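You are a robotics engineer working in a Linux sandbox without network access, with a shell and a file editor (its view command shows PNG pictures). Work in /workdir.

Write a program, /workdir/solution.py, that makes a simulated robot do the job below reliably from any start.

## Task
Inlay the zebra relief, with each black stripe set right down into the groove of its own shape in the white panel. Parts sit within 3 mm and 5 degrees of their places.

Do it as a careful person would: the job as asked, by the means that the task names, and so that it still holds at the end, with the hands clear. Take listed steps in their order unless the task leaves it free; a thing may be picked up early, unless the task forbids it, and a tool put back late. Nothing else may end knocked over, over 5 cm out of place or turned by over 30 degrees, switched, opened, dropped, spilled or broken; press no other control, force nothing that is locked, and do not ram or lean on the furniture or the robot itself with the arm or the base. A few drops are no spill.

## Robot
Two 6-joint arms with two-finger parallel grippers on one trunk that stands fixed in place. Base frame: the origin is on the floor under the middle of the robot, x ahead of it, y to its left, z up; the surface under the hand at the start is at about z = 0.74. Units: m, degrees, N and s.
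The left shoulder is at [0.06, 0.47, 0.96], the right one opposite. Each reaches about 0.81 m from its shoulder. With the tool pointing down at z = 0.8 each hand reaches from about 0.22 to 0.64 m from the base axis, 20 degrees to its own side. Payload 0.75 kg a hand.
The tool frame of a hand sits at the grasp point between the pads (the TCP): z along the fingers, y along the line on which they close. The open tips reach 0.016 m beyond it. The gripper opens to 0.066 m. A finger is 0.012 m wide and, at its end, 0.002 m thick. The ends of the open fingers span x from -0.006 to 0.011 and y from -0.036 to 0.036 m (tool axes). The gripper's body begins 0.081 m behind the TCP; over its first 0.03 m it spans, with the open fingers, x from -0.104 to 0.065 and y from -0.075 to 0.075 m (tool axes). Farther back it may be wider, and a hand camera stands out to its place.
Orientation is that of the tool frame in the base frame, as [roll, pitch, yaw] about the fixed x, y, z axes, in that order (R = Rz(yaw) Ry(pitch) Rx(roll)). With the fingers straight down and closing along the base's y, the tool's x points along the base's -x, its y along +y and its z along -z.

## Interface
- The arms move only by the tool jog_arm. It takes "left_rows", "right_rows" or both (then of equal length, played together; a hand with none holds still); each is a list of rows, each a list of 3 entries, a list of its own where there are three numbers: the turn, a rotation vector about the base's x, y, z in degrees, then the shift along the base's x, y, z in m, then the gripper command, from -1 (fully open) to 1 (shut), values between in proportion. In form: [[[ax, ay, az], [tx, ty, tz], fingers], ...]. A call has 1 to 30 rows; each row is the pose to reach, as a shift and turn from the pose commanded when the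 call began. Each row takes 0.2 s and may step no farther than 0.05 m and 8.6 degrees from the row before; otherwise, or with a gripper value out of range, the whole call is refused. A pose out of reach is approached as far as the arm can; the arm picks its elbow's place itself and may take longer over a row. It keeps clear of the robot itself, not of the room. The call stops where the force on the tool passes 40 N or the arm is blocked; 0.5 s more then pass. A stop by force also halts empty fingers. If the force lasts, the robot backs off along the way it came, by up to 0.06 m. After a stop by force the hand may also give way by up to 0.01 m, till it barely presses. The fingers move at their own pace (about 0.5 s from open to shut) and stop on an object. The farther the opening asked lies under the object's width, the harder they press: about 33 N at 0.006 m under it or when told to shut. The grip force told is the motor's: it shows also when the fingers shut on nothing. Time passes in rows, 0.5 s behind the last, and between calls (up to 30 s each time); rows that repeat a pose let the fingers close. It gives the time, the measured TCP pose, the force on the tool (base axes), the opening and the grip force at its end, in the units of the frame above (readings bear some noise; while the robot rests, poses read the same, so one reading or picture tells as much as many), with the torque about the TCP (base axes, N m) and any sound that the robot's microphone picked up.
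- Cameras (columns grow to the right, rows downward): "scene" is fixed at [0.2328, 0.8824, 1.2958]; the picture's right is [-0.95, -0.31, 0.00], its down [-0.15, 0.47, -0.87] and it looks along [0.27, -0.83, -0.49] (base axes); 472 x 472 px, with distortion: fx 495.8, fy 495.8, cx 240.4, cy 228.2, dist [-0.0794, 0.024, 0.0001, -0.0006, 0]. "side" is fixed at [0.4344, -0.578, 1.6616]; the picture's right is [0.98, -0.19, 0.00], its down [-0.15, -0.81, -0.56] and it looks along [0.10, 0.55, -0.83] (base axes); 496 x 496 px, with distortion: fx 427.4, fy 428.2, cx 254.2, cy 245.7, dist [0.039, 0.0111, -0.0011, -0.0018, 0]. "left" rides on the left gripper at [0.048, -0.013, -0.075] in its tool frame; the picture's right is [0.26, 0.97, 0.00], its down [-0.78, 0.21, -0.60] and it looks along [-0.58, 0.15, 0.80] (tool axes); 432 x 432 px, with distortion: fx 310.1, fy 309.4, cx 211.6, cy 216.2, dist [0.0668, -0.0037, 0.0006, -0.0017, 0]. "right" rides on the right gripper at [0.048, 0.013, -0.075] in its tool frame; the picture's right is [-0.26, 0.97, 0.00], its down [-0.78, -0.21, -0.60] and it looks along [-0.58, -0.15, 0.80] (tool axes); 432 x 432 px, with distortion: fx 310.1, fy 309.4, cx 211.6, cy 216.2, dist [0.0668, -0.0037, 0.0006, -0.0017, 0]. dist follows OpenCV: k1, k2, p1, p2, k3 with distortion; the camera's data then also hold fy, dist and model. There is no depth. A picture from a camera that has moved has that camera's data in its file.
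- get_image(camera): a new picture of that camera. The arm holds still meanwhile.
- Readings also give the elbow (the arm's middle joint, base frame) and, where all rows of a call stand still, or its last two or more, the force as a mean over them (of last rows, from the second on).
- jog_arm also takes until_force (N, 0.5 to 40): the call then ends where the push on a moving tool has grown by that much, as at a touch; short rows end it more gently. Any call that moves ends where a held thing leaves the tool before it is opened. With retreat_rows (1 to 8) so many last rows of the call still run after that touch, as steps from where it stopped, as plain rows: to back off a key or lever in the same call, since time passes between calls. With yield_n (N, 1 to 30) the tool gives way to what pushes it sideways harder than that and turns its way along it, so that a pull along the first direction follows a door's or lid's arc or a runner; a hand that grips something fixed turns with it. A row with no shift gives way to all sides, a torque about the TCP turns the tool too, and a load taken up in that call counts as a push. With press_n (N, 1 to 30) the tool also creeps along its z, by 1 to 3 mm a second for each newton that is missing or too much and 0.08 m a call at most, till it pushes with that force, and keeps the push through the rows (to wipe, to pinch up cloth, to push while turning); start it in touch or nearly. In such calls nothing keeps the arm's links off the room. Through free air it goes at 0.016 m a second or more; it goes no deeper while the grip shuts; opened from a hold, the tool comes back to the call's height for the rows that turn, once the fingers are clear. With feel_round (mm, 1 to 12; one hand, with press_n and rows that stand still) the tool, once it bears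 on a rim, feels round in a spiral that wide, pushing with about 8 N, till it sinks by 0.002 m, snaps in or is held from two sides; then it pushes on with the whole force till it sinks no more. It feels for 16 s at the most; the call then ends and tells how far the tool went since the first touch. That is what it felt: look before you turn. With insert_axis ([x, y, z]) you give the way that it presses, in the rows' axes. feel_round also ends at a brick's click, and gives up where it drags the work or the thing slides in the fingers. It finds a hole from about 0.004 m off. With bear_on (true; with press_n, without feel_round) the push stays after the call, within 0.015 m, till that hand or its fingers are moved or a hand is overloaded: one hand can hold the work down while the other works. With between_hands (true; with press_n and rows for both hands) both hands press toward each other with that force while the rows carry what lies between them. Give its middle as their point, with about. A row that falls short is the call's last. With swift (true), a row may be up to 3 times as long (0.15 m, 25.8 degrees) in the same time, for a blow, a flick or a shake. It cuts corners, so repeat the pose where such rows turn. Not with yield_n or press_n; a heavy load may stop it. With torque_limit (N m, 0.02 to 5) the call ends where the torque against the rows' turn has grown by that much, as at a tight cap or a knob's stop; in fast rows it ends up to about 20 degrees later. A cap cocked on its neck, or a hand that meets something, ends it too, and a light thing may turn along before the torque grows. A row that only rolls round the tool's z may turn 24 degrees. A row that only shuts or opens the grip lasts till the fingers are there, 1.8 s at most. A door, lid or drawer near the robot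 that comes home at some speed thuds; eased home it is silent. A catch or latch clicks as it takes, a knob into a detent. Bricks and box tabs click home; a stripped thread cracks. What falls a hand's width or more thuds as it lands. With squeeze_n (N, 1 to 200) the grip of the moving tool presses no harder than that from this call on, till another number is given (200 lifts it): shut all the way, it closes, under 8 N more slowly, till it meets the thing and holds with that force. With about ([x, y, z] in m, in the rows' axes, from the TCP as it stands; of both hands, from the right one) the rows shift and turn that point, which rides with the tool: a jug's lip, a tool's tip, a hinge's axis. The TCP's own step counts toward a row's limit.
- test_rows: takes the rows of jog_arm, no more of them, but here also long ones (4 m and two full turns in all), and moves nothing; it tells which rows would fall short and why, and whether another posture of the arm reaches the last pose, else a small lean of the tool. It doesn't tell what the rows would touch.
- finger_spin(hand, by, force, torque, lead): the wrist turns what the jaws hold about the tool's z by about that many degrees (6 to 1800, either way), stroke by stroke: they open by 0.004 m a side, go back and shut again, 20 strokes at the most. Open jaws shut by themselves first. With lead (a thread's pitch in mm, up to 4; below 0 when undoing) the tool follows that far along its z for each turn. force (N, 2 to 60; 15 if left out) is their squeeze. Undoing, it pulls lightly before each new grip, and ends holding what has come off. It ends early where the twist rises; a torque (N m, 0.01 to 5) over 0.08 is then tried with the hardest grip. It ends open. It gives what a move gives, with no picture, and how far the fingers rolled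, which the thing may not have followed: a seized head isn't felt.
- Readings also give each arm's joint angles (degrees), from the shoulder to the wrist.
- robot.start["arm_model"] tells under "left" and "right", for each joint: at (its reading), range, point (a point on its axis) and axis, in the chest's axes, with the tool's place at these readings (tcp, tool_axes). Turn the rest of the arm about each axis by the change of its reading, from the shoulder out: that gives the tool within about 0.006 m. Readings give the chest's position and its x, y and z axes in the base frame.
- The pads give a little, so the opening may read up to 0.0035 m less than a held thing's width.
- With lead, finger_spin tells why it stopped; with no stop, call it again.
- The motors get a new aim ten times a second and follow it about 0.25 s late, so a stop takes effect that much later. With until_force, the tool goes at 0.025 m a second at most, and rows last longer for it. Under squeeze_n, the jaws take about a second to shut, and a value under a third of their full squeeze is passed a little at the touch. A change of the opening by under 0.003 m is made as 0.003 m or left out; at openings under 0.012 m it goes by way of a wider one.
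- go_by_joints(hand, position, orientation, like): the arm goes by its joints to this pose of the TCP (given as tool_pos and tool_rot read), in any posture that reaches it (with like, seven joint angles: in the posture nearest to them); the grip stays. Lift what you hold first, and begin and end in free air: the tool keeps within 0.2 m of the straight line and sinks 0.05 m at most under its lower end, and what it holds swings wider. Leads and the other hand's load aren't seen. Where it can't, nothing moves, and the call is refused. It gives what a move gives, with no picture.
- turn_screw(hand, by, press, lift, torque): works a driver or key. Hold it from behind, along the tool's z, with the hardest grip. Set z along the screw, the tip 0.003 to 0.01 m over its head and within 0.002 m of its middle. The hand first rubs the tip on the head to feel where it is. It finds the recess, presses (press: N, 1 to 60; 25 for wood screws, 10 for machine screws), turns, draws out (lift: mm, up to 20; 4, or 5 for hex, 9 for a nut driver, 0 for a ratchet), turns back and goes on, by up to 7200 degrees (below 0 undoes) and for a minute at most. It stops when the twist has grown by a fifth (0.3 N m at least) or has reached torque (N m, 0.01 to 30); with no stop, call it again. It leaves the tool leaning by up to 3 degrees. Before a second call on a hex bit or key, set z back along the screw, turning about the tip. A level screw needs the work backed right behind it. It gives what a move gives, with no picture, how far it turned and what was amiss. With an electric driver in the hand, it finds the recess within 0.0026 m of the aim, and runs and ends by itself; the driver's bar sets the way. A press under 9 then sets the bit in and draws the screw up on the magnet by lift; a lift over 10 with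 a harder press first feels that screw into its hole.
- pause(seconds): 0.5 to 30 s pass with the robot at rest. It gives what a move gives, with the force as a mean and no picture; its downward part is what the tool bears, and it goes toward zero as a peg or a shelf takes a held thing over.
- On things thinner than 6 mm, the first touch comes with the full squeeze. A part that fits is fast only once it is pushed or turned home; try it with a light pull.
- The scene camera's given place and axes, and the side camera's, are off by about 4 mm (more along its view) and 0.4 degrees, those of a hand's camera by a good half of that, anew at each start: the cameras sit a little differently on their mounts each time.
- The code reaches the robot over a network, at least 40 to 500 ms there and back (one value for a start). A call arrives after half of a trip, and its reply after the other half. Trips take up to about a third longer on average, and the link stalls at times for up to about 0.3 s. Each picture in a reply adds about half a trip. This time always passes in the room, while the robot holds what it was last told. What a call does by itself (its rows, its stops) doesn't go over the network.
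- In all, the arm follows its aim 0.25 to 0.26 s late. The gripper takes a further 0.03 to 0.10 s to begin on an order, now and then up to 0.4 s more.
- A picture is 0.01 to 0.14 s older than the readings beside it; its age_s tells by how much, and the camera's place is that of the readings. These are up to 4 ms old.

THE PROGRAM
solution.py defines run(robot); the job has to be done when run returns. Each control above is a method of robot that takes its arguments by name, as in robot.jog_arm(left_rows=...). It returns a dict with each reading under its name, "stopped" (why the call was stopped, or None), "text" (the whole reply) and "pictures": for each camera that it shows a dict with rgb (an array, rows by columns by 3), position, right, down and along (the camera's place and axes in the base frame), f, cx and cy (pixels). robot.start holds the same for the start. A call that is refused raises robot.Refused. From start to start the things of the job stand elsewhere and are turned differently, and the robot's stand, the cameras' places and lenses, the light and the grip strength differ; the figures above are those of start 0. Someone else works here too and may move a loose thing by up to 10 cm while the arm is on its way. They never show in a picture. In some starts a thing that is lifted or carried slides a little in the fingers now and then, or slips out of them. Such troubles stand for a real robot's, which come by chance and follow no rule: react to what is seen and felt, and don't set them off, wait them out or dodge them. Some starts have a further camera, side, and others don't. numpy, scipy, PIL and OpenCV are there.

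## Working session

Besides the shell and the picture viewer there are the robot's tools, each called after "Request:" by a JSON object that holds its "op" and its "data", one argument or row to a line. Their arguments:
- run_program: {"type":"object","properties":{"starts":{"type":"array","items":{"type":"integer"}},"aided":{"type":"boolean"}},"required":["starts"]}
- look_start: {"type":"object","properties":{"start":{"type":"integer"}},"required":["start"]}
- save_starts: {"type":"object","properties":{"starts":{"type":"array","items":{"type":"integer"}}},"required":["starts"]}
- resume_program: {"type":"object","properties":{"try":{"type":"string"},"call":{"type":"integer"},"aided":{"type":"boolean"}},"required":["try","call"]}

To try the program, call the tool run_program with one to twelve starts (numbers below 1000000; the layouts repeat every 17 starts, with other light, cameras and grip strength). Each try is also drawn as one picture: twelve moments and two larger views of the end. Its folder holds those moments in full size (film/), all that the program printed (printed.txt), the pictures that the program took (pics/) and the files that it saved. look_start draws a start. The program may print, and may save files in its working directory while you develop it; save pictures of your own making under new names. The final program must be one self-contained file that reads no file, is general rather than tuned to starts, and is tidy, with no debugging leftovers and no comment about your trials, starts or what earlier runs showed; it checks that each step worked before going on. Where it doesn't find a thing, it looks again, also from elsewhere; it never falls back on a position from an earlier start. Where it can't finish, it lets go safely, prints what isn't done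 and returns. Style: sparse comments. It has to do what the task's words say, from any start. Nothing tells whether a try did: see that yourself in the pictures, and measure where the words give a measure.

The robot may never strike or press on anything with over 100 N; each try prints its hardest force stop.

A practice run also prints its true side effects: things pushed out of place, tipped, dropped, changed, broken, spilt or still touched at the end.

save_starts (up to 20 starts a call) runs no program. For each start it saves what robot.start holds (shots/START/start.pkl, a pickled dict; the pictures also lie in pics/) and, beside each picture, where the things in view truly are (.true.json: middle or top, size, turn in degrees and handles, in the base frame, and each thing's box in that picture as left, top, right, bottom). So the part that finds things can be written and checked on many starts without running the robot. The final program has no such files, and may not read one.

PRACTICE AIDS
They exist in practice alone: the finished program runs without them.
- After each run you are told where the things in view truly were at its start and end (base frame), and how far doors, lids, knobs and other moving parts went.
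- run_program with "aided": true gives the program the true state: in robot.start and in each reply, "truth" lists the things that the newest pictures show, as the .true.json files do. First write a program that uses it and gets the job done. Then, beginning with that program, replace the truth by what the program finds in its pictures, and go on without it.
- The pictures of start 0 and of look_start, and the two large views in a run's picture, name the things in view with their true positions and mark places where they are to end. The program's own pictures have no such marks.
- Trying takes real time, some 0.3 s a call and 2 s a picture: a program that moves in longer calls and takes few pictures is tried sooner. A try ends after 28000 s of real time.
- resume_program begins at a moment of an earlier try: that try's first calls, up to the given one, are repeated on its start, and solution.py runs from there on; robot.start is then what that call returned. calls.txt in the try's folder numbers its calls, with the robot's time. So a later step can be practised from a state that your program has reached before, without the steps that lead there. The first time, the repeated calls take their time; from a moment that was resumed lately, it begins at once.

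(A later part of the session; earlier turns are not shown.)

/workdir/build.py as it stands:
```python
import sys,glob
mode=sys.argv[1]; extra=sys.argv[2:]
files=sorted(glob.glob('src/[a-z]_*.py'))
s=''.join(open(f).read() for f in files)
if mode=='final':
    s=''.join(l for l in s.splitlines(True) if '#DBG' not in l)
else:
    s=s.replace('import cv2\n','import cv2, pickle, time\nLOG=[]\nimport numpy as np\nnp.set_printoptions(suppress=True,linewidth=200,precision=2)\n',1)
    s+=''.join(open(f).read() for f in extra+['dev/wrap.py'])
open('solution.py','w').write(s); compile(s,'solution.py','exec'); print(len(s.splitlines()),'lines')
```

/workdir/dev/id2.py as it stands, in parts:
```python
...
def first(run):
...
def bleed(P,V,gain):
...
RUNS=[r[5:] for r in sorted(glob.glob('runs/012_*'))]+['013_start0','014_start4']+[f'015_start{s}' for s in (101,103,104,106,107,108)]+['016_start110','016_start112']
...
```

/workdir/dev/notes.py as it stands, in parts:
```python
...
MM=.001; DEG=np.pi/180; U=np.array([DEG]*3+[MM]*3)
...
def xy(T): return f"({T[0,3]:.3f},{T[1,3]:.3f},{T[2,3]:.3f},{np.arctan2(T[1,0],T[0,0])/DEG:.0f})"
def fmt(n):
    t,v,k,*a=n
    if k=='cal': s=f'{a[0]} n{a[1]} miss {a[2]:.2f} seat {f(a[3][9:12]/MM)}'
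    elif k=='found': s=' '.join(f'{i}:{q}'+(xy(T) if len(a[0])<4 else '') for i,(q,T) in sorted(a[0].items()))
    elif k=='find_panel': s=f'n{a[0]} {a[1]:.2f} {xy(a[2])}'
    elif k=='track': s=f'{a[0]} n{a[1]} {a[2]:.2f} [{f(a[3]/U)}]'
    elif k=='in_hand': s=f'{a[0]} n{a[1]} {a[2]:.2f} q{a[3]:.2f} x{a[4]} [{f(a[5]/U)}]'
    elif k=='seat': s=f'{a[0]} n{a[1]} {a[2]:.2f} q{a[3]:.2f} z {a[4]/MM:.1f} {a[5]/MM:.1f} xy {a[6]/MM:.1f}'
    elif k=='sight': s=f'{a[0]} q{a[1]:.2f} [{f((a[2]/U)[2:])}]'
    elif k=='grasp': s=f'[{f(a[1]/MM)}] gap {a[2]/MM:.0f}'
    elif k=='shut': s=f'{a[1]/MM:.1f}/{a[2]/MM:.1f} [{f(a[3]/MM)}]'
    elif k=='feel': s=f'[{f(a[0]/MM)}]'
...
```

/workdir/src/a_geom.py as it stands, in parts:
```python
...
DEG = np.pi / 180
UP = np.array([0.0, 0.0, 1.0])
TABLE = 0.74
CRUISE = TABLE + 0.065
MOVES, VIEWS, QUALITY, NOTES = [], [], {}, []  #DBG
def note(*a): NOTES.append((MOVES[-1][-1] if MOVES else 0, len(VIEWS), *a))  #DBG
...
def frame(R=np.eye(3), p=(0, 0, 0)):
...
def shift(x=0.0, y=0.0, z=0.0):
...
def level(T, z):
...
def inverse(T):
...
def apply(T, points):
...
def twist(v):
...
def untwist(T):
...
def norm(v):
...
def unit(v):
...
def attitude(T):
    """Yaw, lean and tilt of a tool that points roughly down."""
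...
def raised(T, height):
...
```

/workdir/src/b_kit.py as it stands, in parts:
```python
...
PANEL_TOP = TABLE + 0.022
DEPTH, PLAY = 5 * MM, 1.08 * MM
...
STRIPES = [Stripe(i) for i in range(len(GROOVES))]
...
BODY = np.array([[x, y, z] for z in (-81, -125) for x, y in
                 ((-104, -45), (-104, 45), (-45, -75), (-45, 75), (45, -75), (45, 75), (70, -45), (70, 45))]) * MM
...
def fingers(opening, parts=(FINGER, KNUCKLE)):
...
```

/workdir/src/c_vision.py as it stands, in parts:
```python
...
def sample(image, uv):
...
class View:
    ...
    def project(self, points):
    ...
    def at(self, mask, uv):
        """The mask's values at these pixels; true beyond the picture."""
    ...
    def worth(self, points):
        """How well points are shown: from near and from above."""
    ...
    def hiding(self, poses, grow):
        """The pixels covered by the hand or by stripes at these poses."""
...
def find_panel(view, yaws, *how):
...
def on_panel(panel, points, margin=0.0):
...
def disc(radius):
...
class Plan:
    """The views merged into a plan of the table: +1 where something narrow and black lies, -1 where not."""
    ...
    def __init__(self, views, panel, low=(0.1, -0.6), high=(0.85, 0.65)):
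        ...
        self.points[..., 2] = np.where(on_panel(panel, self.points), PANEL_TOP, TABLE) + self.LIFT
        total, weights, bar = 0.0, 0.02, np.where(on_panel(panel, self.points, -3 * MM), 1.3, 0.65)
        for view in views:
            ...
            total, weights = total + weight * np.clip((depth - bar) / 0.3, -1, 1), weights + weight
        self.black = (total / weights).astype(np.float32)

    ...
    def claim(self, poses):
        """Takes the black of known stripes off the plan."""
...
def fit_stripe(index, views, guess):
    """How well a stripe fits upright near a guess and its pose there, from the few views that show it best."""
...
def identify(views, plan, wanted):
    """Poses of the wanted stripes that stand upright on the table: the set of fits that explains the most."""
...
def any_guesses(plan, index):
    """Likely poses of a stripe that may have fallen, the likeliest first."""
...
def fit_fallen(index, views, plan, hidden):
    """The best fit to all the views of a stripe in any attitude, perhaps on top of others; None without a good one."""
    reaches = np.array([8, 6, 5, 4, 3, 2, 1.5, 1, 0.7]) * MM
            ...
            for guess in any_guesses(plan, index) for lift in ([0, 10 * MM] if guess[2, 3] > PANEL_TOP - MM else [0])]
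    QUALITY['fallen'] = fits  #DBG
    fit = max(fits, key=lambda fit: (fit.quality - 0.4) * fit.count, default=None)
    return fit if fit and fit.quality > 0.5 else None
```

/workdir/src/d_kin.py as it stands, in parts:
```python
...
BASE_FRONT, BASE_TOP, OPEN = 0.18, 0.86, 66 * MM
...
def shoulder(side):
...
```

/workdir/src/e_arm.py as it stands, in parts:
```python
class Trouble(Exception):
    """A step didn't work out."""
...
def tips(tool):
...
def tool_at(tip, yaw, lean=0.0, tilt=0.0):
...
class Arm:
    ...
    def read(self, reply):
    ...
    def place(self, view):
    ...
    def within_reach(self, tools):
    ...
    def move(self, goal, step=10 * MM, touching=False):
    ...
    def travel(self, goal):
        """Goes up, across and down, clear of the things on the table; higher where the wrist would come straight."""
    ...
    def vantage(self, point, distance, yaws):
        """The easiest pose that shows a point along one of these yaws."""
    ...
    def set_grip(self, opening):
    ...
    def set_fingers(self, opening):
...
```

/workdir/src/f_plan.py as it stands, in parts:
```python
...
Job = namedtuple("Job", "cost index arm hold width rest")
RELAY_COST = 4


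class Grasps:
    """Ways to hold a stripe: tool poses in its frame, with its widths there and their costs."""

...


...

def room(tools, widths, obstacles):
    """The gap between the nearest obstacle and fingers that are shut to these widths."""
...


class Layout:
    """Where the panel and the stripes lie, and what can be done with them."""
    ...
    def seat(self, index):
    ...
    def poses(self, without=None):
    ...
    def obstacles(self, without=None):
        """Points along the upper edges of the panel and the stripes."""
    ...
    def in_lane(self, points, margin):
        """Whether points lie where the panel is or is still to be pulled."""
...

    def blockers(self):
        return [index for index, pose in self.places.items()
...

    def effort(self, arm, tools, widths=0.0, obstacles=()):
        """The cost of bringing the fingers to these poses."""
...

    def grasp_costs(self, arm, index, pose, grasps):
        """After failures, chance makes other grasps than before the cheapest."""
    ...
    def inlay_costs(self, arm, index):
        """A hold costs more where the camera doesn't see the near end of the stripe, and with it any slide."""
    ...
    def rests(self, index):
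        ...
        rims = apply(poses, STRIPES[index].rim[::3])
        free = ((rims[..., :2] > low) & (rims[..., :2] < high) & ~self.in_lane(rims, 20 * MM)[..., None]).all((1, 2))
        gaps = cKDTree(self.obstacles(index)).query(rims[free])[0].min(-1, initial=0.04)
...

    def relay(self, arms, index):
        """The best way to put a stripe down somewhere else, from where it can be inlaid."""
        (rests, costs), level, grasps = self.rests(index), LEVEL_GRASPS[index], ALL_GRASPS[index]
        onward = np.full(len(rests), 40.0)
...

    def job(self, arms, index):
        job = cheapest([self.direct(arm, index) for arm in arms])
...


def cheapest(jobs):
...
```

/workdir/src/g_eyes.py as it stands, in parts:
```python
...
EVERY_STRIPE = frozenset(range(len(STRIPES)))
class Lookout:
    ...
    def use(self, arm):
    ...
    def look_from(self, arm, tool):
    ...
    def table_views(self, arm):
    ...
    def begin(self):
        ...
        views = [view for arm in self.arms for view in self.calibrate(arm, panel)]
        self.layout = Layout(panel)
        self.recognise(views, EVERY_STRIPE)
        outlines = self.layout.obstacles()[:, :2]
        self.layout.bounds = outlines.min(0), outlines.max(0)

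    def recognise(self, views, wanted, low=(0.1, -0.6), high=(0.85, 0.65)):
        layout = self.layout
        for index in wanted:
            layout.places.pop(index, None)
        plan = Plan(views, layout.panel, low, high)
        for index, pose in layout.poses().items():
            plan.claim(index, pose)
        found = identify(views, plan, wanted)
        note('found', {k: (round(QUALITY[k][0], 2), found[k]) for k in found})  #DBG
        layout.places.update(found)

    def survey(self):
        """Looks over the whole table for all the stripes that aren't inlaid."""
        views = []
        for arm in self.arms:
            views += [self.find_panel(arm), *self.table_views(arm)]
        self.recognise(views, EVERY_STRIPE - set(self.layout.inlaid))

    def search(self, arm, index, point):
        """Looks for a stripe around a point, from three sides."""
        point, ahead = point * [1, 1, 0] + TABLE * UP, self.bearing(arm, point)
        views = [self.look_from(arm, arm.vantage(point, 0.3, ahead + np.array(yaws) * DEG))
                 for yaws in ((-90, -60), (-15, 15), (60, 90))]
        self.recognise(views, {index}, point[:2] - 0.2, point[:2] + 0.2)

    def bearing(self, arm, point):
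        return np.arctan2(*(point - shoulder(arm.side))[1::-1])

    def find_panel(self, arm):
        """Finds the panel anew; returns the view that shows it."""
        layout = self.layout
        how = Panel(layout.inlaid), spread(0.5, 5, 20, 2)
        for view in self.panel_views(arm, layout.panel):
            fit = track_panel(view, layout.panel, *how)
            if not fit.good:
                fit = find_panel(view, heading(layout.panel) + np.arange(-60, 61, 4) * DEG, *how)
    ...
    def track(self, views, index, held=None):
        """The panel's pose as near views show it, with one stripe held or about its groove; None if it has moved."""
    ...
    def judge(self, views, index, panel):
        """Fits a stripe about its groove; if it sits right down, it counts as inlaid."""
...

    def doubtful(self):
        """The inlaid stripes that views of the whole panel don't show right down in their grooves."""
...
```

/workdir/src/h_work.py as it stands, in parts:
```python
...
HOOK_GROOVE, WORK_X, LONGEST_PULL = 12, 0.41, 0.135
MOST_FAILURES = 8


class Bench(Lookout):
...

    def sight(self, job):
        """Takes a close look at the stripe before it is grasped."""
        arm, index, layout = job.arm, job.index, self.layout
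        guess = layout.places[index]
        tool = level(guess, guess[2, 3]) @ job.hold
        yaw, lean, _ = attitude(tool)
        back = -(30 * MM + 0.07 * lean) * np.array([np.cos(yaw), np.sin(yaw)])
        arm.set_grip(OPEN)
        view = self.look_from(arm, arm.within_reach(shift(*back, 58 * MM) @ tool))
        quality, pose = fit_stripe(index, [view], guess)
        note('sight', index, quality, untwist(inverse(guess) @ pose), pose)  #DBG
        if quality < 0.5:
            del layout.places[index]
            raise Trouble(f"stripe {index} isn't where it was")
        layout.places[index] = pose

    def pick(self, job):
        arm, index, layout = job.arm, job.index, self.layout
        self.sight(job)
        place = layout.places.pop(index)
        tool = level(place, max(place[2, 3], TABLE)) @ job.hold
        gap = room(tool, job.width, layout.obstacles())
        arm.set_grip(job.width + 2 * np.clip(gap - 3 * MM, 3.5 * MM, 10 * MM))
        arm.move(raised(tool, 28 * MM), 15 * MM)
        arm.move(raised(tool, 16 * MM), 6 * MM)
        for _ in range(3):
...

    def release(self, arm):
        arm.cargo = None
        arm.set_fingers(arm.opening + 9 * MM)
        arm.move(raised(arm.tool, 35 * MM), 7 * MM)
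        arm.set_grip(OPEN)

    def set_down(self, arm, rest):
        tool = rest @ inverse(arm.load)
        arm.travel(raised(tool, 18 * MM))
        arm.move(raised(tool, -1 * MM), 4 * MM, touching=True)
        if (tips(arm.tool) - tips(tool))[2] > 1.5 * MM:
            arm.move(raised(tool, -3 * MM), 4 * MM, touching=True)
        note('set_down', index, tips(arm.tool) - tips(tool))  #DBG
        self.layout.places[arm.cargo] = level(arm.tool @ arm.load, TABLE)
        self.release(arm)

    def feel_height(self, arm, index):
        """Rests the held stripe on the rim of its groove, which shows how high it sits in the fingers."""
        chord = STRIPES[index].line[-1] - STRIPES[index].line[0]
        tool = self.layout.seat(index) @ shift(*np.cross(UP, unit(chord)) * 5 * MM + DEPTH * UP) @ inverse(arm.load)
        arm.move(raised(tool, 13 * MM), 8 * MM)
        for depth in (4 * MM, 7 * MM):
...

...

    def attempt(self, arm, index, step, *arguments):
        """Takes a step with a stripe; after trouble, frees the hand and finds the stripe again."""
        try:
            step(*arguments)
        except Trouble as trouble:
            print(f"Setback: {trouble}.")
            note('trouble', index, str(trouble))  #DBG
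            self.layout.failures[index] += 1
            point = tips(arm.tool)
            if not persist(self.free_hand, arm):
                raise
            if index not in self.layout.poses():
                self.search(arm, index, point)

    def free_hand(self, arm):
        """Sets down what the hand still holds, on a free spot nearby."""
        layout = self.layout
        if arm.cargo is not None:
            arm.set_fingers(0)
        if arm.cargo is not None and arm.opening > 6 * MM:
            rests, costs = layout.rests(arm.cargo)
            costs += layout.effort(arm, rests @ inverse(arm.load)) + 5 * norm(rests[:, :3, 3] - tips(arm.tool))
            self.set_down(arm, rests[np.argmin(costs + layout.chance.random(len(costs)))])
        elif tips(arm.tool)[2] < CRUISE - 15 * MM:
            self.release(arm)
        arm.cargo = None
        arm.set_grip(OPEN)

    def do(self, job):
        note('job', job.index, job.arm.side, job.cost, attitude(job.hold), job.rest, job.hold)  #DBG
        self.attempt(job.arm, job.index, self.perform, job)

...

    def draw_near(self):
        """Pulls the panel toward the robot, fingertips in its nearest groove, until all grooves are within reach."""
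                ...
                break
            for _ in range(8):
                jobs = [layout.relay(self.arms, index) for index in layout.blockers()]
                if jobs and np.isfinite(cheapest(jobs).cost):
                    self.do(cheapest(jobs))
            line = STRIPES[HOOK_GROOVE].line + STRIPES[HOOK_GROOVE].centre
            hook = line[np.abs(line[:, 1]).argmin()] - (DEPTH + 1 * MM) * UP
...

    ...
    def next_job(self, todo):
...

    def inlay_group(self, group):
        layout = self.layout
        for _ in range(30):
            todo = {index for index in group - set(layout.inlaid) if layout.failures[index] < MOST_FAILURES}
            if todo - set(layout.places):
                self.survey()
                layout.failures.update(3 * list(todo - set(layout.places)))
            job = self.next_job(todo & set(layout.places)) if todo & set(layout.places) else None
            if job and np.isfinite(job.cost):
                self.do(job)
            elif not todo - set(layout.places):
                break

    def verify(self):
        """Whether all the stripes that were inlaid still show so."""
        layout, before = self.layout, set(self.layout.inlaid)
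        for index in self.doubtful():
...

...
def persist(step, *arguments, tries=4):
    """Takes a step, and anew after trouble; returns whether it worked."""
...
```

View /workdir/view/t.png

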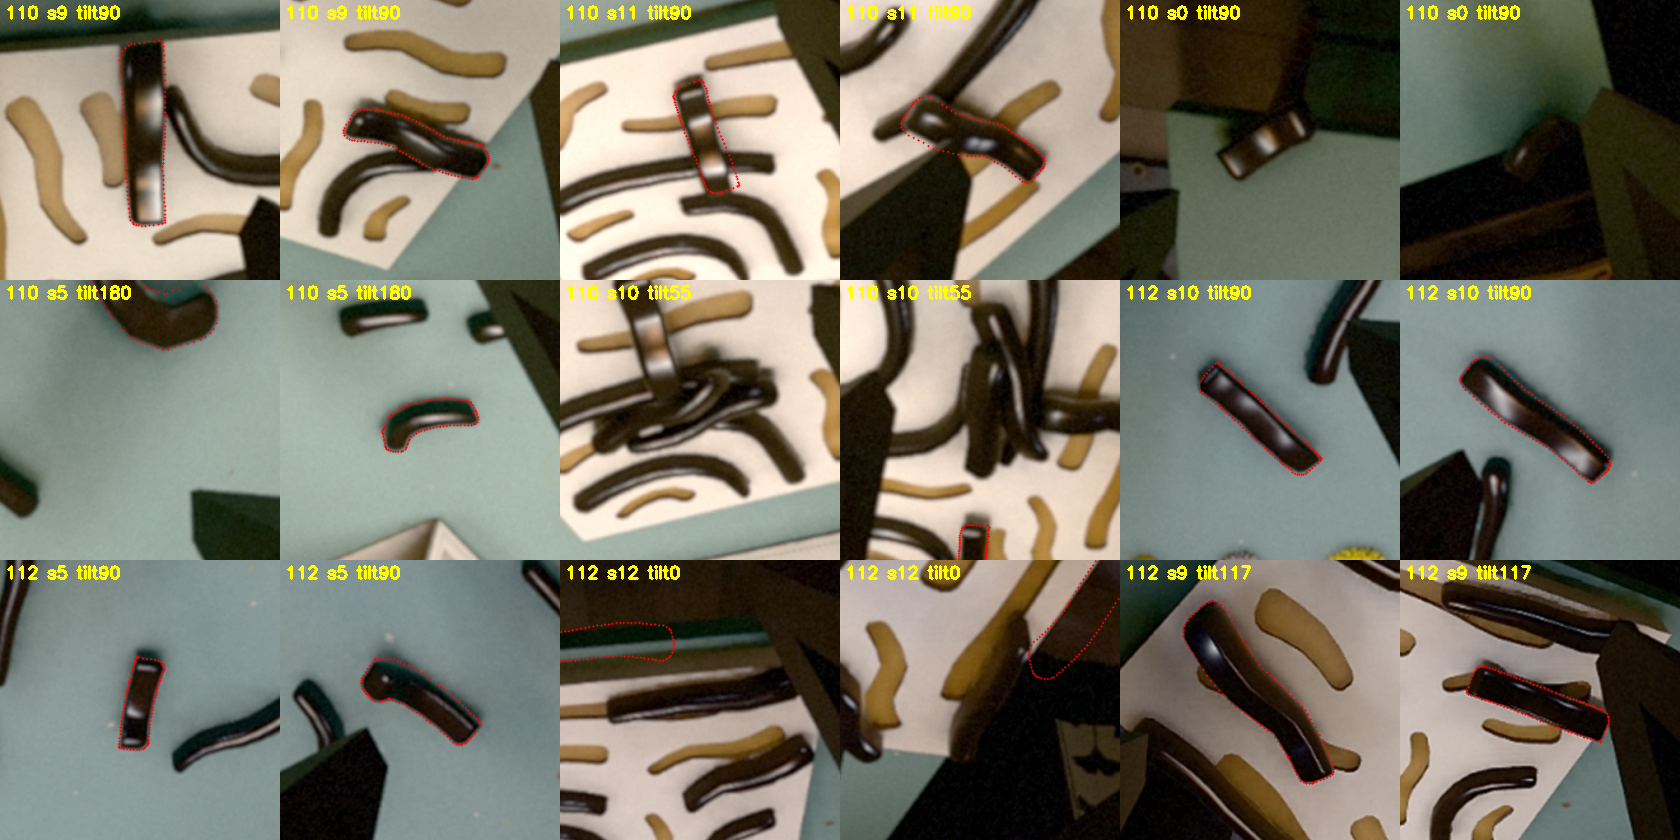

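```bash
cd /workdir; python - <<'E'
def sub(f,a,b):
    s=open(f).read(); assert s.count(a)==1,(f,a,s.count(a)); open(f,'w').write(s.replace(a,b))
def between(f,a,b,new):
    s=open(f).read(); i=s.index(a); j=s.index(b,i) if b else len(s); open(f,'w').write(s[:i]+new+s[j:])
between('src/c_vision.py',"        total, weights, bar = 0.0","        self.black = (total",'''        total, weights, top = 0.0, 0.02, on_panel(panel, self.points, -3 * MM)
        for view in views:
            uv = view.project(self.points)
            shown = ~view.at(view.hand, uv)
            light = cv2.morphologyEx(np.log(sample(view.rgb[..., :2].max(-1), uv) + 8), cv2.MORPH_OPEN, disc(1))
            framed = np.where(top & shown, light, light.max(where=top & shown, initial=0))
            on_table, on_top = (cv2.morphologyEx(image, cv2.MORPH_BLACKHAT, disc(9)) for image in (light, framed))
            weight, depth = shown * view.worth(self.points), np.where(top, on_top - 1.3, on_table - 0.65)
            total, weights = total + weight * np.clip(depth / 0.3, -1, 1), weights + weight
''')
between('src/c_vision.py',"    QUALITY['fallen'] = fits",None,'''    QUALITY['fallen'] = fits  #DBG
    fit = max(fits, key=lambda fit: (fit.quality - 0.4) * fit.count, default=None)
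    note('fallen', index, fit and (fit.quality, fit.count, fit.pose))  #DBG
    return fit.pose if fit and fit.quality > 0.5 and fit.count > 60 else None
''')
sub('src/c_vision.py','"""The best fit to all the views of a stripe in any attitude, perhaps on top of others; None without a good one."""','"""The pose of a stripe in any attitude, perhaps on top of others, that fits all the views; or else None."""')
f='src/f_plan.py'
between(f,'class Grasps:','def room(','''def places_along(stripe, *angles):
    """Every segment of a stripe, either way round and with all these angles: middles, yaws, widths and angles."""
    line, half = stripe.line[2:-2], stripe.half[2:-2]
    choices = np.meshgrid([0, np.pi], *(np.array(row) * DEG for row in angles), range(len(line) - 1), indexing="ij")
    flip, *angles, segment = (choice.ravel() for choice in choices)
    middle, along = (line[1:] + line[:-1])[segment] / 2, np.diff(line, axis=0)[segment]
    return middle, np.arctan2(along[:, 1], along[:, 0]) + flip, (half[1:] + half[:-1])[segment], *angles


class Grasps:
    """Ways to hold an upright stripe: tool poses in its frame, with its widths there and their costs."""

    def __init__(self, stripe, tilts):
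        middle, yaw, self.widths, lean, tilt = places_along(stripe, range(-30, 43, 6), tilts)
        tip = middle + np.outer(7 + 5 * np.abs(np.sin(lean)) + 5 * np.abs(np.sin(tilt)), UP * MM)
        self.holds = tool_at(tip, yaw, lean, tilt)
        self.stances = np.arange(len(tip)).reshape(-1, len(stripe.line) - 5)
        self.costs = (norm(middle) / (25 * MM)) ** 2 + (lean / (25 * DEG)) ** 2 + (tilt / (7 * DEG)) ** 2


class Pinches:
    """The same for a stripe that lies anyhow: on its walls or on its base and back, the tips clear of the ground."""

    def __init__(self, stripe, place, panel):
        middle, yaw, widths, lean, side, skew = places_along(
            stripe, range(-24, 37, 12), range(0, 360, 90), range(-20, 21, 10))
        tools = place @ tool_at(middle + 8.8 * MM * UP, yaw, lean, side + skew) @ shift(z=2 * MM)
        ground = np.where(on_panel(panel, tips(tools), 10 * MM), PANEL_TOP, TABLE)
        lift = np.maximum(ground + np.abs(tools[:, 2, :2]) @ [6 * MM, 16 * MM] + 1 * MM - tips(tools)[:, 2], 0)
        self.holds = inverse(place) @ frame(p=np.outer(lift, UP)) @ tools
        self.widths = np.where(np.abs(np.sin(side)) > 0.5, 18 * MM, widths)
        self.costs = (norm(middle) / (20 * MM)) ** 2 + (lean / (25 * DEG)) ** 2 + (skew / (16 * DEG)) ** 2
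        self.costs += np.where(lift < 7 * MM, (lift / (2.5 * MM)) ** 2 + askew(self.holds) / (4 * DEG), np.inf)


def askew(holds):
    """How far from upright a stripe stays when the tool that holds it so is tipped as far as it may be."""
    return np.maximum(np.arccos(-holds[..., 2, 2]) - 50 * DEG, 0)


def letting_go(index, hold):
    """The pose, over the origin of a table, at which a stripe in this hold can be let go."""
    pose = twist(np.r_[unit(np.cross(UP, hold[:3, 2])) * askew(hold), 0, 0, 0])
    parts = ((pose, STRIPES[index].corners, 0), (pose @ hold, BODY, 25 * MM),
             (pose @ hold, np.vstack(fingers(22 * MM)), 1 * MM))
    return raised(pose, max(height - apply(T, points)[:, 2].min() for T, points, height in parts))


LEVEL_GRASPS = [Grasps(stripe, [0]) for stripe in STRIPES]
ALL_GRASPS = [Grasps(stripe, [0, -8, 8, -16, 16, -24, 24]) for stripe in STRIPES]


''')
between(f,'    def blockers(self','    def effort(','''    def astray(self, index):
        return not standing(index, self.places[index])

    def blockers(self):
        """The stripes that are astray or in the way of the pull."""
        return [index for index, pose in self.places.items() if self.failures[index] < MOST_FAILURES and (
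            self.astray(index) or self.pull and self.in_lane(apply(pose, STRIPES[index].rim), 15 * MM).any())]

''')
sub(f,"RELAY_COST = 4\n","RELAY_COST, MOST_FAILURES = 4, 10\n")
sub('src/h_work.py',"MOST_FAILURES = 8\n","")
sub(f,'''def room(tools''','''def standing(index, pose):
    """Whether a stripe stands upright on the table."""
    return pose[2, 2] > 0.9 and apply(pose, STRIPES[index].line)[:, 2].max() < TABLE + 6 * MM


def room(tools''')
between(f,"        free = ((rims[..., :2] > low)","    def relay(",'''        inset = np.minimum(rims[..., :2] - low, high - rims[..., :2]).min((1, 2))
        free = (inset > 0) & ~self.in_lane(rims, 20 * MM).any(1)
        gaps = cKDTree(self.obstacles(index)).query(rims[free])[0].min(-1, initial=0.04)
        costs = 3 * (1 - gaps / 0.04) + 1.5 * np.maximum(1 - inset[free] / 0.03, 0)
        return poses[free][gaps > 18 * MM], costs[gaps > 18 * MM]

''')
between(f,"        (rests, costs), level, grasps = self.rests","    def job(",'''        (rests, costs), plain, place = self.rests(index), LEVEL_GRASPS[index], self.places[index]
        grasps = Pinches(STRIPES[index], place, self.panel) if self.astray(index) else ALL_GRASPS[index]
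        onward = np.full(len(rests), 40.0)
        for arm in arms:
            inlay = self.inlay_costs(arm, index) + plain.costs
            best = [row[inlay[row].argmin()] for row in plain.stances if inlay[row].min() < 40]
            total = inlay[best] + self.effort(arm, rests[:, None] @ plain.holds[best])
            onward = np.minimum(onward, total.min(-1, initial=np.inf))
        costs += RELAY_COST + onward + norm(rests[:, :3, 3] - place[:3, 3])
        jobs = [Job(np.inf, index, None, None, None, None)]
        for arm in arms if len(rests) else ():
            pick = self.grasp_costs(arm, index, place, grasps)
            for best in np.argsort(pick)[:6]:
                hold, ends = grasps.holds[best], rests @ letting_go(index, grasps.holds[best])
                total = pick[best] + self.effort(arm, ends @ hold) + costs
                jobs.append(Job(total.min(), index, arm, hold, grasps.widths[best], ends[total.argmin()]))
        return cheapest(jobs)

''')
f='src/g_eyes.py'
between(f,"        self.layout = Layout(panel)\n","    def bearing(",'''        self.layout = Layout(panel)
        self.recognise(views)
        outlines = self.layout.obstacles()[:, :2]
        self.layout.bounds = outlines.min(0), outlines.max(0)

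    def recognise(self, views):
        """Finds all the stripes that stand on the table; returns a plan of the black that is left."""
        layout = self.layout
        plan = Plan(views, layout.panel)
        layout.places = identify(views, plan, EVERY_STRIPE - set(layout.inlaid))
        note('found', {k: (round(QUALITY[k][0], 2), T) for k, T in layout.places.items()})  #DBG
        plan.claim(layout.poses())
        return plan

    def survey(self):
        """Looks over the whole table again, and closely at what may be a missing stripe."""
        layout, views = self.layout, []
        for arm in self.arms:
            views += [self.find_panel(arm), *self.table_views(arm)]
        plan, (low, high) = self.recognise(views), layout.bounds
        for index in EVERY_STRIPE - set(layout.poses()):
            points = [guess[:3, 3] for guess in any_guesses(plan, index)]
            points = [point for point in points if ((low - 0.1 < point[:2]) & (point[:2] < high + 0.1)).all()]
            for _ in range(3):
                if points and index not in layout.places:
                    self.search(min(self.arms, key=lambda arm: norm(shoulder(arm.side) - points[0])), index, points[0])
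                    points = [point for point in points if norm(point - points[0]) > 0.1]

    def search(self, arm, index, point):
        """Looks for a stripe around a point from three sides, and from nearer if it is astray."""
        layout = self.layout
        point, known = np.r_[point[:2], TABLE], layout.poses(index)
        for distance in (0.3, 0.2):
            views = [self.look_from(arm, arm.vantage(point, distance, self.bearing(arm, point) + np.array(yaws) * DEG))
                     for yaws in ((-90, -60), (-15, 15), (60, 90))]
            plan = Plan(views, layout.panel, point[:2] - 0.2, point[:2] + 0.2)
            plan.claim(known)
            pose = fit_fallen(index, views, plan, [view.hiding(known, 1) for view in views])
            if pose is None:
                break
            layout.places[index], point = pose, pose[:3, 3]
            if standing(index, pose):
                layout.places[index] = level(pose, TABLE)
                break

''')
between(f,"        layout = self.layout\n        views = [self.look_from(arm, arm.vantage(layout.seat","    def doubtful(",'''        layout = self.layout
        layout.inlaid.pop(index, None)
        for _ in range(2):
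            views = [self.look_from(arm, arm.vantage(layout.seat(index)[:3, 3], 0.17, yaw + np.array(turns) * DEG))
                     for turns in ([-15, 15], [-140, -110, -80, 80, 110, 140])]
            panel = self.track(views, index)
            if panel is None:
                self.find_panel(arm)
                continue
            fit = self.judge(views, index, panel)
            if fit.good:
                return
            if fit.share > 0.82:
                layout.places[index] = fit.pose
            break
        raise Trouble(f"stripe {index} doesn't sit in its groove")

''')
f='src/h_work.py'
between(f,"    def sight(self","        arm.move(raised(tool, 16 * MM)",'''    def sight(self, job):
        """Takes a close look at a standing stripe before it is grasped; returns its pose."""
        arm, index = job.arm, job.index
        guess = self.layout.places.pop(index)
        yaw, lean, _ = attitude(guess @ job.hold)
        back = -(30 * MM + 0.07 * lean) * np.array([np.cos(yaw), np.sin(yaw)])
        view = self.look_from(arm, arm.within_reach(shift(*back, 58 * MM) @ guess @ job.hold))
        quality, pose = fit_stripe(index, [view], guess)
        note('sight', index, quality, untwist(inverse(guess) @ pose), pose)  #DBG
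        if quality < 0.5:
            raise Trouble(f"stripe {index} isn't where it was")
        return level(pose, max(pose[2, 3], TABLE))

    def pick(self, job):
        arm, index, layout = job.arm, job.index, self.layout
        if layout.astray(index):
            tool = layout.places.pop(index) @ job.hold
            self.use(arm)
            arm.travel(raised(tool, 50 * MM))
        else:
            tool = self.sight(job) @ job.hold
        gap = room(tool, job.width, layout.obstacles())
        arm.set_grip(job.width + 2 * np.clip(gap - 3 * MM, 3.5 * MM, (10 - 12 * abs(tool[2, 1])) * MM))
        arm.move(raised(tool, 28 * MM), 15 * MM)
''')
between(f,"    def release(self","    def feel_height(",'''    def release(self, arm):
        """Opens the fingers a little and draws them up, or back where they are tipped."""
        arm.cargo, across = None, arm.tool[:3, 1]
        arm.set_fingers(arm.opening + 9 * MM)
        arm.move(shift(*unit(UP - across[2] * across) * 35 * MM) @ arm.tool, 7 * MM)
        arm.set_grip(OPEN)

    def set_down(self, arm, rest):
        tool = rest @ inverse(arm.load)
        arm.travel(raised(tool, 18 * MM))
        arm.move(raised(tool, -1 * MM), 4 * MM, touching=True)
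        if (tips(arm.tool) - tips(tool))[2] > 1.5 * MM:
            arm.move(raised(tool, -3 * MM), 4 * MM, touching=True)
        note('set_down', arm.cargo, tips(arm.tool) - tips(tool))  #DBG
        if rest[2, 2] > 0.99 and rest[2, 3] < TABLE + 2 * MM:
            self.layout.places[arm.cargo] = level(arm.tool @ arm.load, TABLE)
        self.release(arm)

''')
sub(f,'''        chord = STRIPES[index].line[-1] - STRIPES[index].line[0]
        tool = self.layout.seat(index) @ shift(*np.cross(UP, unit(chord)) * 5 * MM + DEPTH * UP) @ inverse(arm.load)
''','''        aside = np.cross(UP, unit(STRIPES[index].chord)) * 5 * MM
        tool = self.layout.seat(index) @ shift(*aside + DEPTH * UP) @ inverse(arm.load)
''')
between(f,"    def attempt(self","    def do(self",'''    def attempt(self, arm, index, step, *arguments):
        """Takes a step with a stripe; frees the hand after trouble, and looks for the stripe if it is lost."""
        layout = self.layout
        try:
            step(*arguments)
        except Trouble as trouble:
            print(f"Setback: {trouble}.")
            note('trouble', index, str(trouble))  #DBG
            layout.failures[index] += 1
            if not persist(self.free_hand, arm):
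                raise
        if index not in layout.poses():
            self.search(arm, index, tips(arm.tool))

    def free_hand(self, arm):
        """Sets down what the hand still holds, on a free spot nearby."""
        layout = self.layout
        if arm.cargo is not None:
            arm.set_fingers(0)
        if arm.cargo is not None and arm.opening > 6 * MM:
            rests, costs = layout.rests(arm.cargo)
            rests = rests @ letting_go(arm.cargo, inverse(arm.load))
            costs += layout.effort(arm, rests @ inverse(arm.load)) + 5 * norm(rests[:, :3, 3] - tips(arm.tool))
            self.set_down(arm, rests[np.argmin(costs + layout.chance.random(len(costs)))])
        elif tips(arm.tool)[2] < CRUISE - 15 * MM:
            self.release(arm)
        arm.cargo = None
        arm.set_grip(OPEN)

''')
sub(f,'''            for _ in range(8):
                jobs = [layout.relay(self.arms, index) for index in layout.blockers()]
                if jobs and np.isfinite(cheapest(jobs).cost):
                    self.do(cheapest(jobs))
''','''            self.clear_away()
''')
sub(f,'''    def draw_near(self):''','''    def clear_away(self):
        """Moves the stripes that are astray or in the panel's way to free spots on the table."""
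        layout = self.layout
        while layout.blockers():
            job = cheapest([layout.relay(self.arms, index) for index in layout.blockers()])
            if not np.isfinite(job.cost):
                break
            self.do(job)
            layout.failures[job.index] += job.index in layout.blockers()

    def draw_near(self):''')
between(f,"    def inlay_group(","    def verify(",'''    def inlay_group(self, group):
        layout = self.layout
        for _ in range(40):
            todo = {index for index in group - set(layout.inlaid) if layout.failures[index] < MOST_FAILURES}
            if todo - set(layout.places):
                self.survey()
                layout.failures.update(3 * list(todo - set(layout.places)))
            self.clear_away()
            ready = {index for index in todo & set(layout.places) if not layout.astray(index)}
            job = self.next_job(ready) if ready else None
            if job and np.isfinite(job.cost):
                self.do(job)
            elif not todo - set(layout.places):
                break

''')
s=open('dev/notes.py').read().replace("    elif k=='find_panel'","    elif k=='fallen': s=f'{a[0]} '+(f'q{a[1][0]:.2f} n{a[1][1]} {xy(a[1][2])} tilt {np.arccos(a[1][2][2,2])/DEG:.0f}' if a[1] else 'none')\n    elif k=='find_panel'"); open('dev/notes.py','w').write(s)
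s=open('dev/dr3.py').read(); open('dev/dr3.py','w').write(s)
E
python build.py dbg; python dev/dr3.py | cut -c1-150; cat dev/pl2.py
cat > dev/id3.py <<'E'
from id2 import *
for run in [r for r in RUNS if r!='014_start4'][int(sys.argv[1])::2]:
    P,V,X=first(run); bleed(P,V,1.4); t=time.time()
    F=identify(V,Plan(V,P),set(range(13))); o=''
    for k in range(13):
        if k not in F: o+=f' {k}:MISSING'; continue
        e=norm(apply(F[k],STRIPES[k].line)-apply(X[k],STRIPES[k].line)).max()/MM
        if e>2.5: o+=f' {k}:e{e:.1f}'
    print(run,round(time.time()-t),'s cands',len(QUALITY[0][1]),'min q %.2f'%min(QUALITY[k][0] for k in F),o,flush=True)
E
(python dev/id3.py 0 > /tmp/a.txt 2>&1 & python dev/id3.py 1 >/tmp/b.txt 2>&1; wait); cat /tmp/a.txt /tmp/b.txt
```

```text
1522 lines
110 9 tilt 90 3.9s 44 q0.69 n227 t87 d2 | q0.65 n224 t82 d4 | q0.64 n221 t106 d2 | q0.64 n218 t105 d2 | q0.64 n211 t91 d3 | q0.62 n209 t94 d2 | q0.62 
110 11 tilt 90 3.4s 42 q0.66 n156 t79 d2 | q0.66 n156 t79 d2 | q0.66 n155 t77 d2 | q0.52 n121 t114 d3 | q0.51 n125 t109 d4 | q0.51 n117 t105 d3 | q0.5
110 0 tilt 90 2.1s 24 q0.52 n43 t45 d190 | q0.42 n32 t90 d219 | q0.42 n35 t51 d196 | q0.37 n27 t93 d218 | q0.35 n26 t91 d225 | q0.34 n27 t92 d223 | q0
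110 5 tilt 180 3.9s 24 q0.75 n114 t178 d5 | q0.48 n81 t145 d4 | q0.46 n80 t93 d8 | q0.43 n70 t112 d4 | q0.42 n74 t76 d7 | q0.40 n69 t124 d7 | q0.39 n7
110 10 tilt 55 3.9s 42 q0.75 n145 t89 d130 | q0.73 n146 t96 d130 | q0.73 n142 t86 d128 | q0.70 n140 t81 d129 | q0.69 n141 t90 d130 | q0.68 n127 t90 d1
112 10 tilt 90 3.3s 24 q0.68 n282 t79 d4 | q0.68 n280 t77 d4 | q0.64 n260 t81 d4 | q0.64 n250 t85 d5 | q0.56 n224 t56 d5 | q0.53 n220 t119 d3 | q0.53 
112 5 tilt 90 2.4s 24 q0.70 n208 t89 d4 | q0.70 n206 t89 d4 | q0.69 n203 t89 d4 | q0.59 n192 t95 d3 | q0.53 n172 t101 d3 | q0.49 n160 t86 d5 | q0.45 n
112 12 tilt 0 4.9s 48 q0.67 n274 t2 d5 | q0.64 n245 t2 d3 | q0.45 n198 t2 d1 | q0.45 n188 t34 d3 | q0.45 n187 t61 d4 | q0.43 n186 t105 d4 | q0.43 n190
112 9 tilt 117 4.1s 48 q0.71 n251 t118 d3 | q0.71 n248 t116 d3 | q0.70 n250 t117 d3 | q0.71 n249 t117 d3 | q0.63 n237 t116 d2 | q0.62 n234 t119 d2 | q
from base import *
class R: start=pickle.load(open('shots/0/start.pkl','rb'))
A=[Arm(R,s) for s in SIGN]
def d(j):
    at=attitude(j.hold)/DEG; return f"{j.index}{j.arm.side[0]}{j.cost:.0f}"+(f"/{at[1]:.0f}" if abs(at[1])>20 else '')+(f"t{at[2]:.0f}" if abs(at[2])>1 else '')+(f"->({j.rest[0,3]:.2f},{j.rest[1,3]:.2f})" if j.rest is not None else '')
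for s in map(int,sys.argv[1:]):
    t=time.time(); T=truth(s); P=shift(*T['grooved panel']['centre'][:2],PANEL_TOP); L=Layout(P); L.places=trueplaces(s,P)
    for a in A: a.fence=np.array([P[0,3]+.125,P[1,3],TABLE])
    o=L.obstacles()[:,:2]; L.bounds=o.min(0),o.max(0); o=f'{s} x{L.bounds[0][0]:.2f}:'
    L.pull=min(P[0,3]-.41,.135) if P[0,3]>.455 else 0
    for k in L.blockers() if L.pull else []:
        j=L.relay(A,k); o+=' B'+d(j); L.places[k]=j.rest
    L.panel=shift(-L.pull)@P; L.pull=0
    for G in (range(5),range(5,9),range(9,13)):
        for _ in range(12):
            todo=[k for k in G if k not in L.inlaid]
            if not todo: break
            j=cheapest([L.direct(a,k) for k in todo for a in A])
            if j.cost>6: j=cheapest([L.job(A,k) for k in todo])
            if not np.isfinite(j.cost): o+=f' STUCK{todo}'; break
            if j.cost>6: o+=' '+d(j)
            if j.rest is None: L.inlaid[j.index]=STRIPES[j.index].seat; del L.places[j.index]
            else: L.places[j.index]=j.rest
    print(o,round(time.time()-t),flush=True)
012_start0 13 s cands 20 min q 0.64 
012_start11 12 s cands 21 min q 0.66 
012_start15 11 s cands 21 min q 0.82 
012_start2 12 s cands 23 min q 0.72  8:e5.5
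012_start3 12 s cands 25 min q 0.86 
012_start5 14 s cands 20 min q 0.74 
013_start0 13 s cands 19 min q 0.68  11:MISSING
015_start103 13 s cands 25 min q 0.84 
015_start106 13 s cands 22 min q 0.77 
015_start108 13 s cands 25 min q 0.66 
016_start112 12 s cands 19 min q 0.80  8:MISSING
012_start1 14 s cands 24 min q 0.78 
012_start12 12 s cands 26 min q 0.83 
012_start16 12 s cands 25 min q 0.73 
012_start26 11 s cands 24 min q 0.84 
012_start4 13 s cands 25 min q 0.77 
012_start8 14 s cands 20 min q 0.69  7:MISSING
015_start101 14 s cands 21 min q 0.77  7:MISSING
015_start104 13 s cands 24 min q 0.72  8:e5.8
015_start107 13 s cands 20 min q 0.75 
016_start110 13 s cands 19 min q 0.72  7:MISSING 8:MISSING
```

```bash
cd /workdir; ls; wc -l src/*.py; ls dev runs | head -100
```

```text
build.py
dev
pics
runs
shots
solution.py
src
start0
view
   94 src/a_geom.py
  161 src/b_kit.py
  290 src/c_vision.py
   73 src/d_kin.py
  200 src/e_arm.py
  181 src/f_plan.py
  219 src/g_eyes.py
  293 src/h_work.py
 1511 total
dev:
an1.py
base.py
c1.pkl
c1.py
c2.py
crop.py
d1.py
d2.py
d3.py
dr1.py
dr2.py
dr3.py
eb1.py
eb2.py
eb3.py
f1.py
f2.py
f3.py
fake0.py
g1.py
h1.py
id1.py
id2.py
id3.py
ih1.py
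ih2.py
ih3.py
ih4.py
ih5.py
ih6.py
k1.pkl
k1.py
k2.py
k3.pkl
k3.py
k4.py
k5.py
kin.py
l1.py
l2.py
l3.py
lay.py
m1.py
m2.pkl
m2.py
m3.pkl
m3.py
m4.pkl
m4.py
m5.pkl
m5.py
mont.py
mv.py
notes.py
old_edges.txt
p1.py
p2.py
pl1.py
pl2.py
plot.py
poly.pkl
q1.py
reach.py
rect0.npy
s1.py
s2.py
s3.py
s4.py
s5.py
sc1.py
se1.py
sh1.pkl
sh1.py
sh2.pkl
sh2.py
show.py
st1.py
sv1.py
t1.py
tp1.py
tp2.py
truth.py
v10.py
vis0.py
wrap.py
x2.py
x3.py
x4.py
x5.py
x6.py
x7.py

runs:
002_start7
003_start7
004_start7
006_start7
007_start7
008_start3
```

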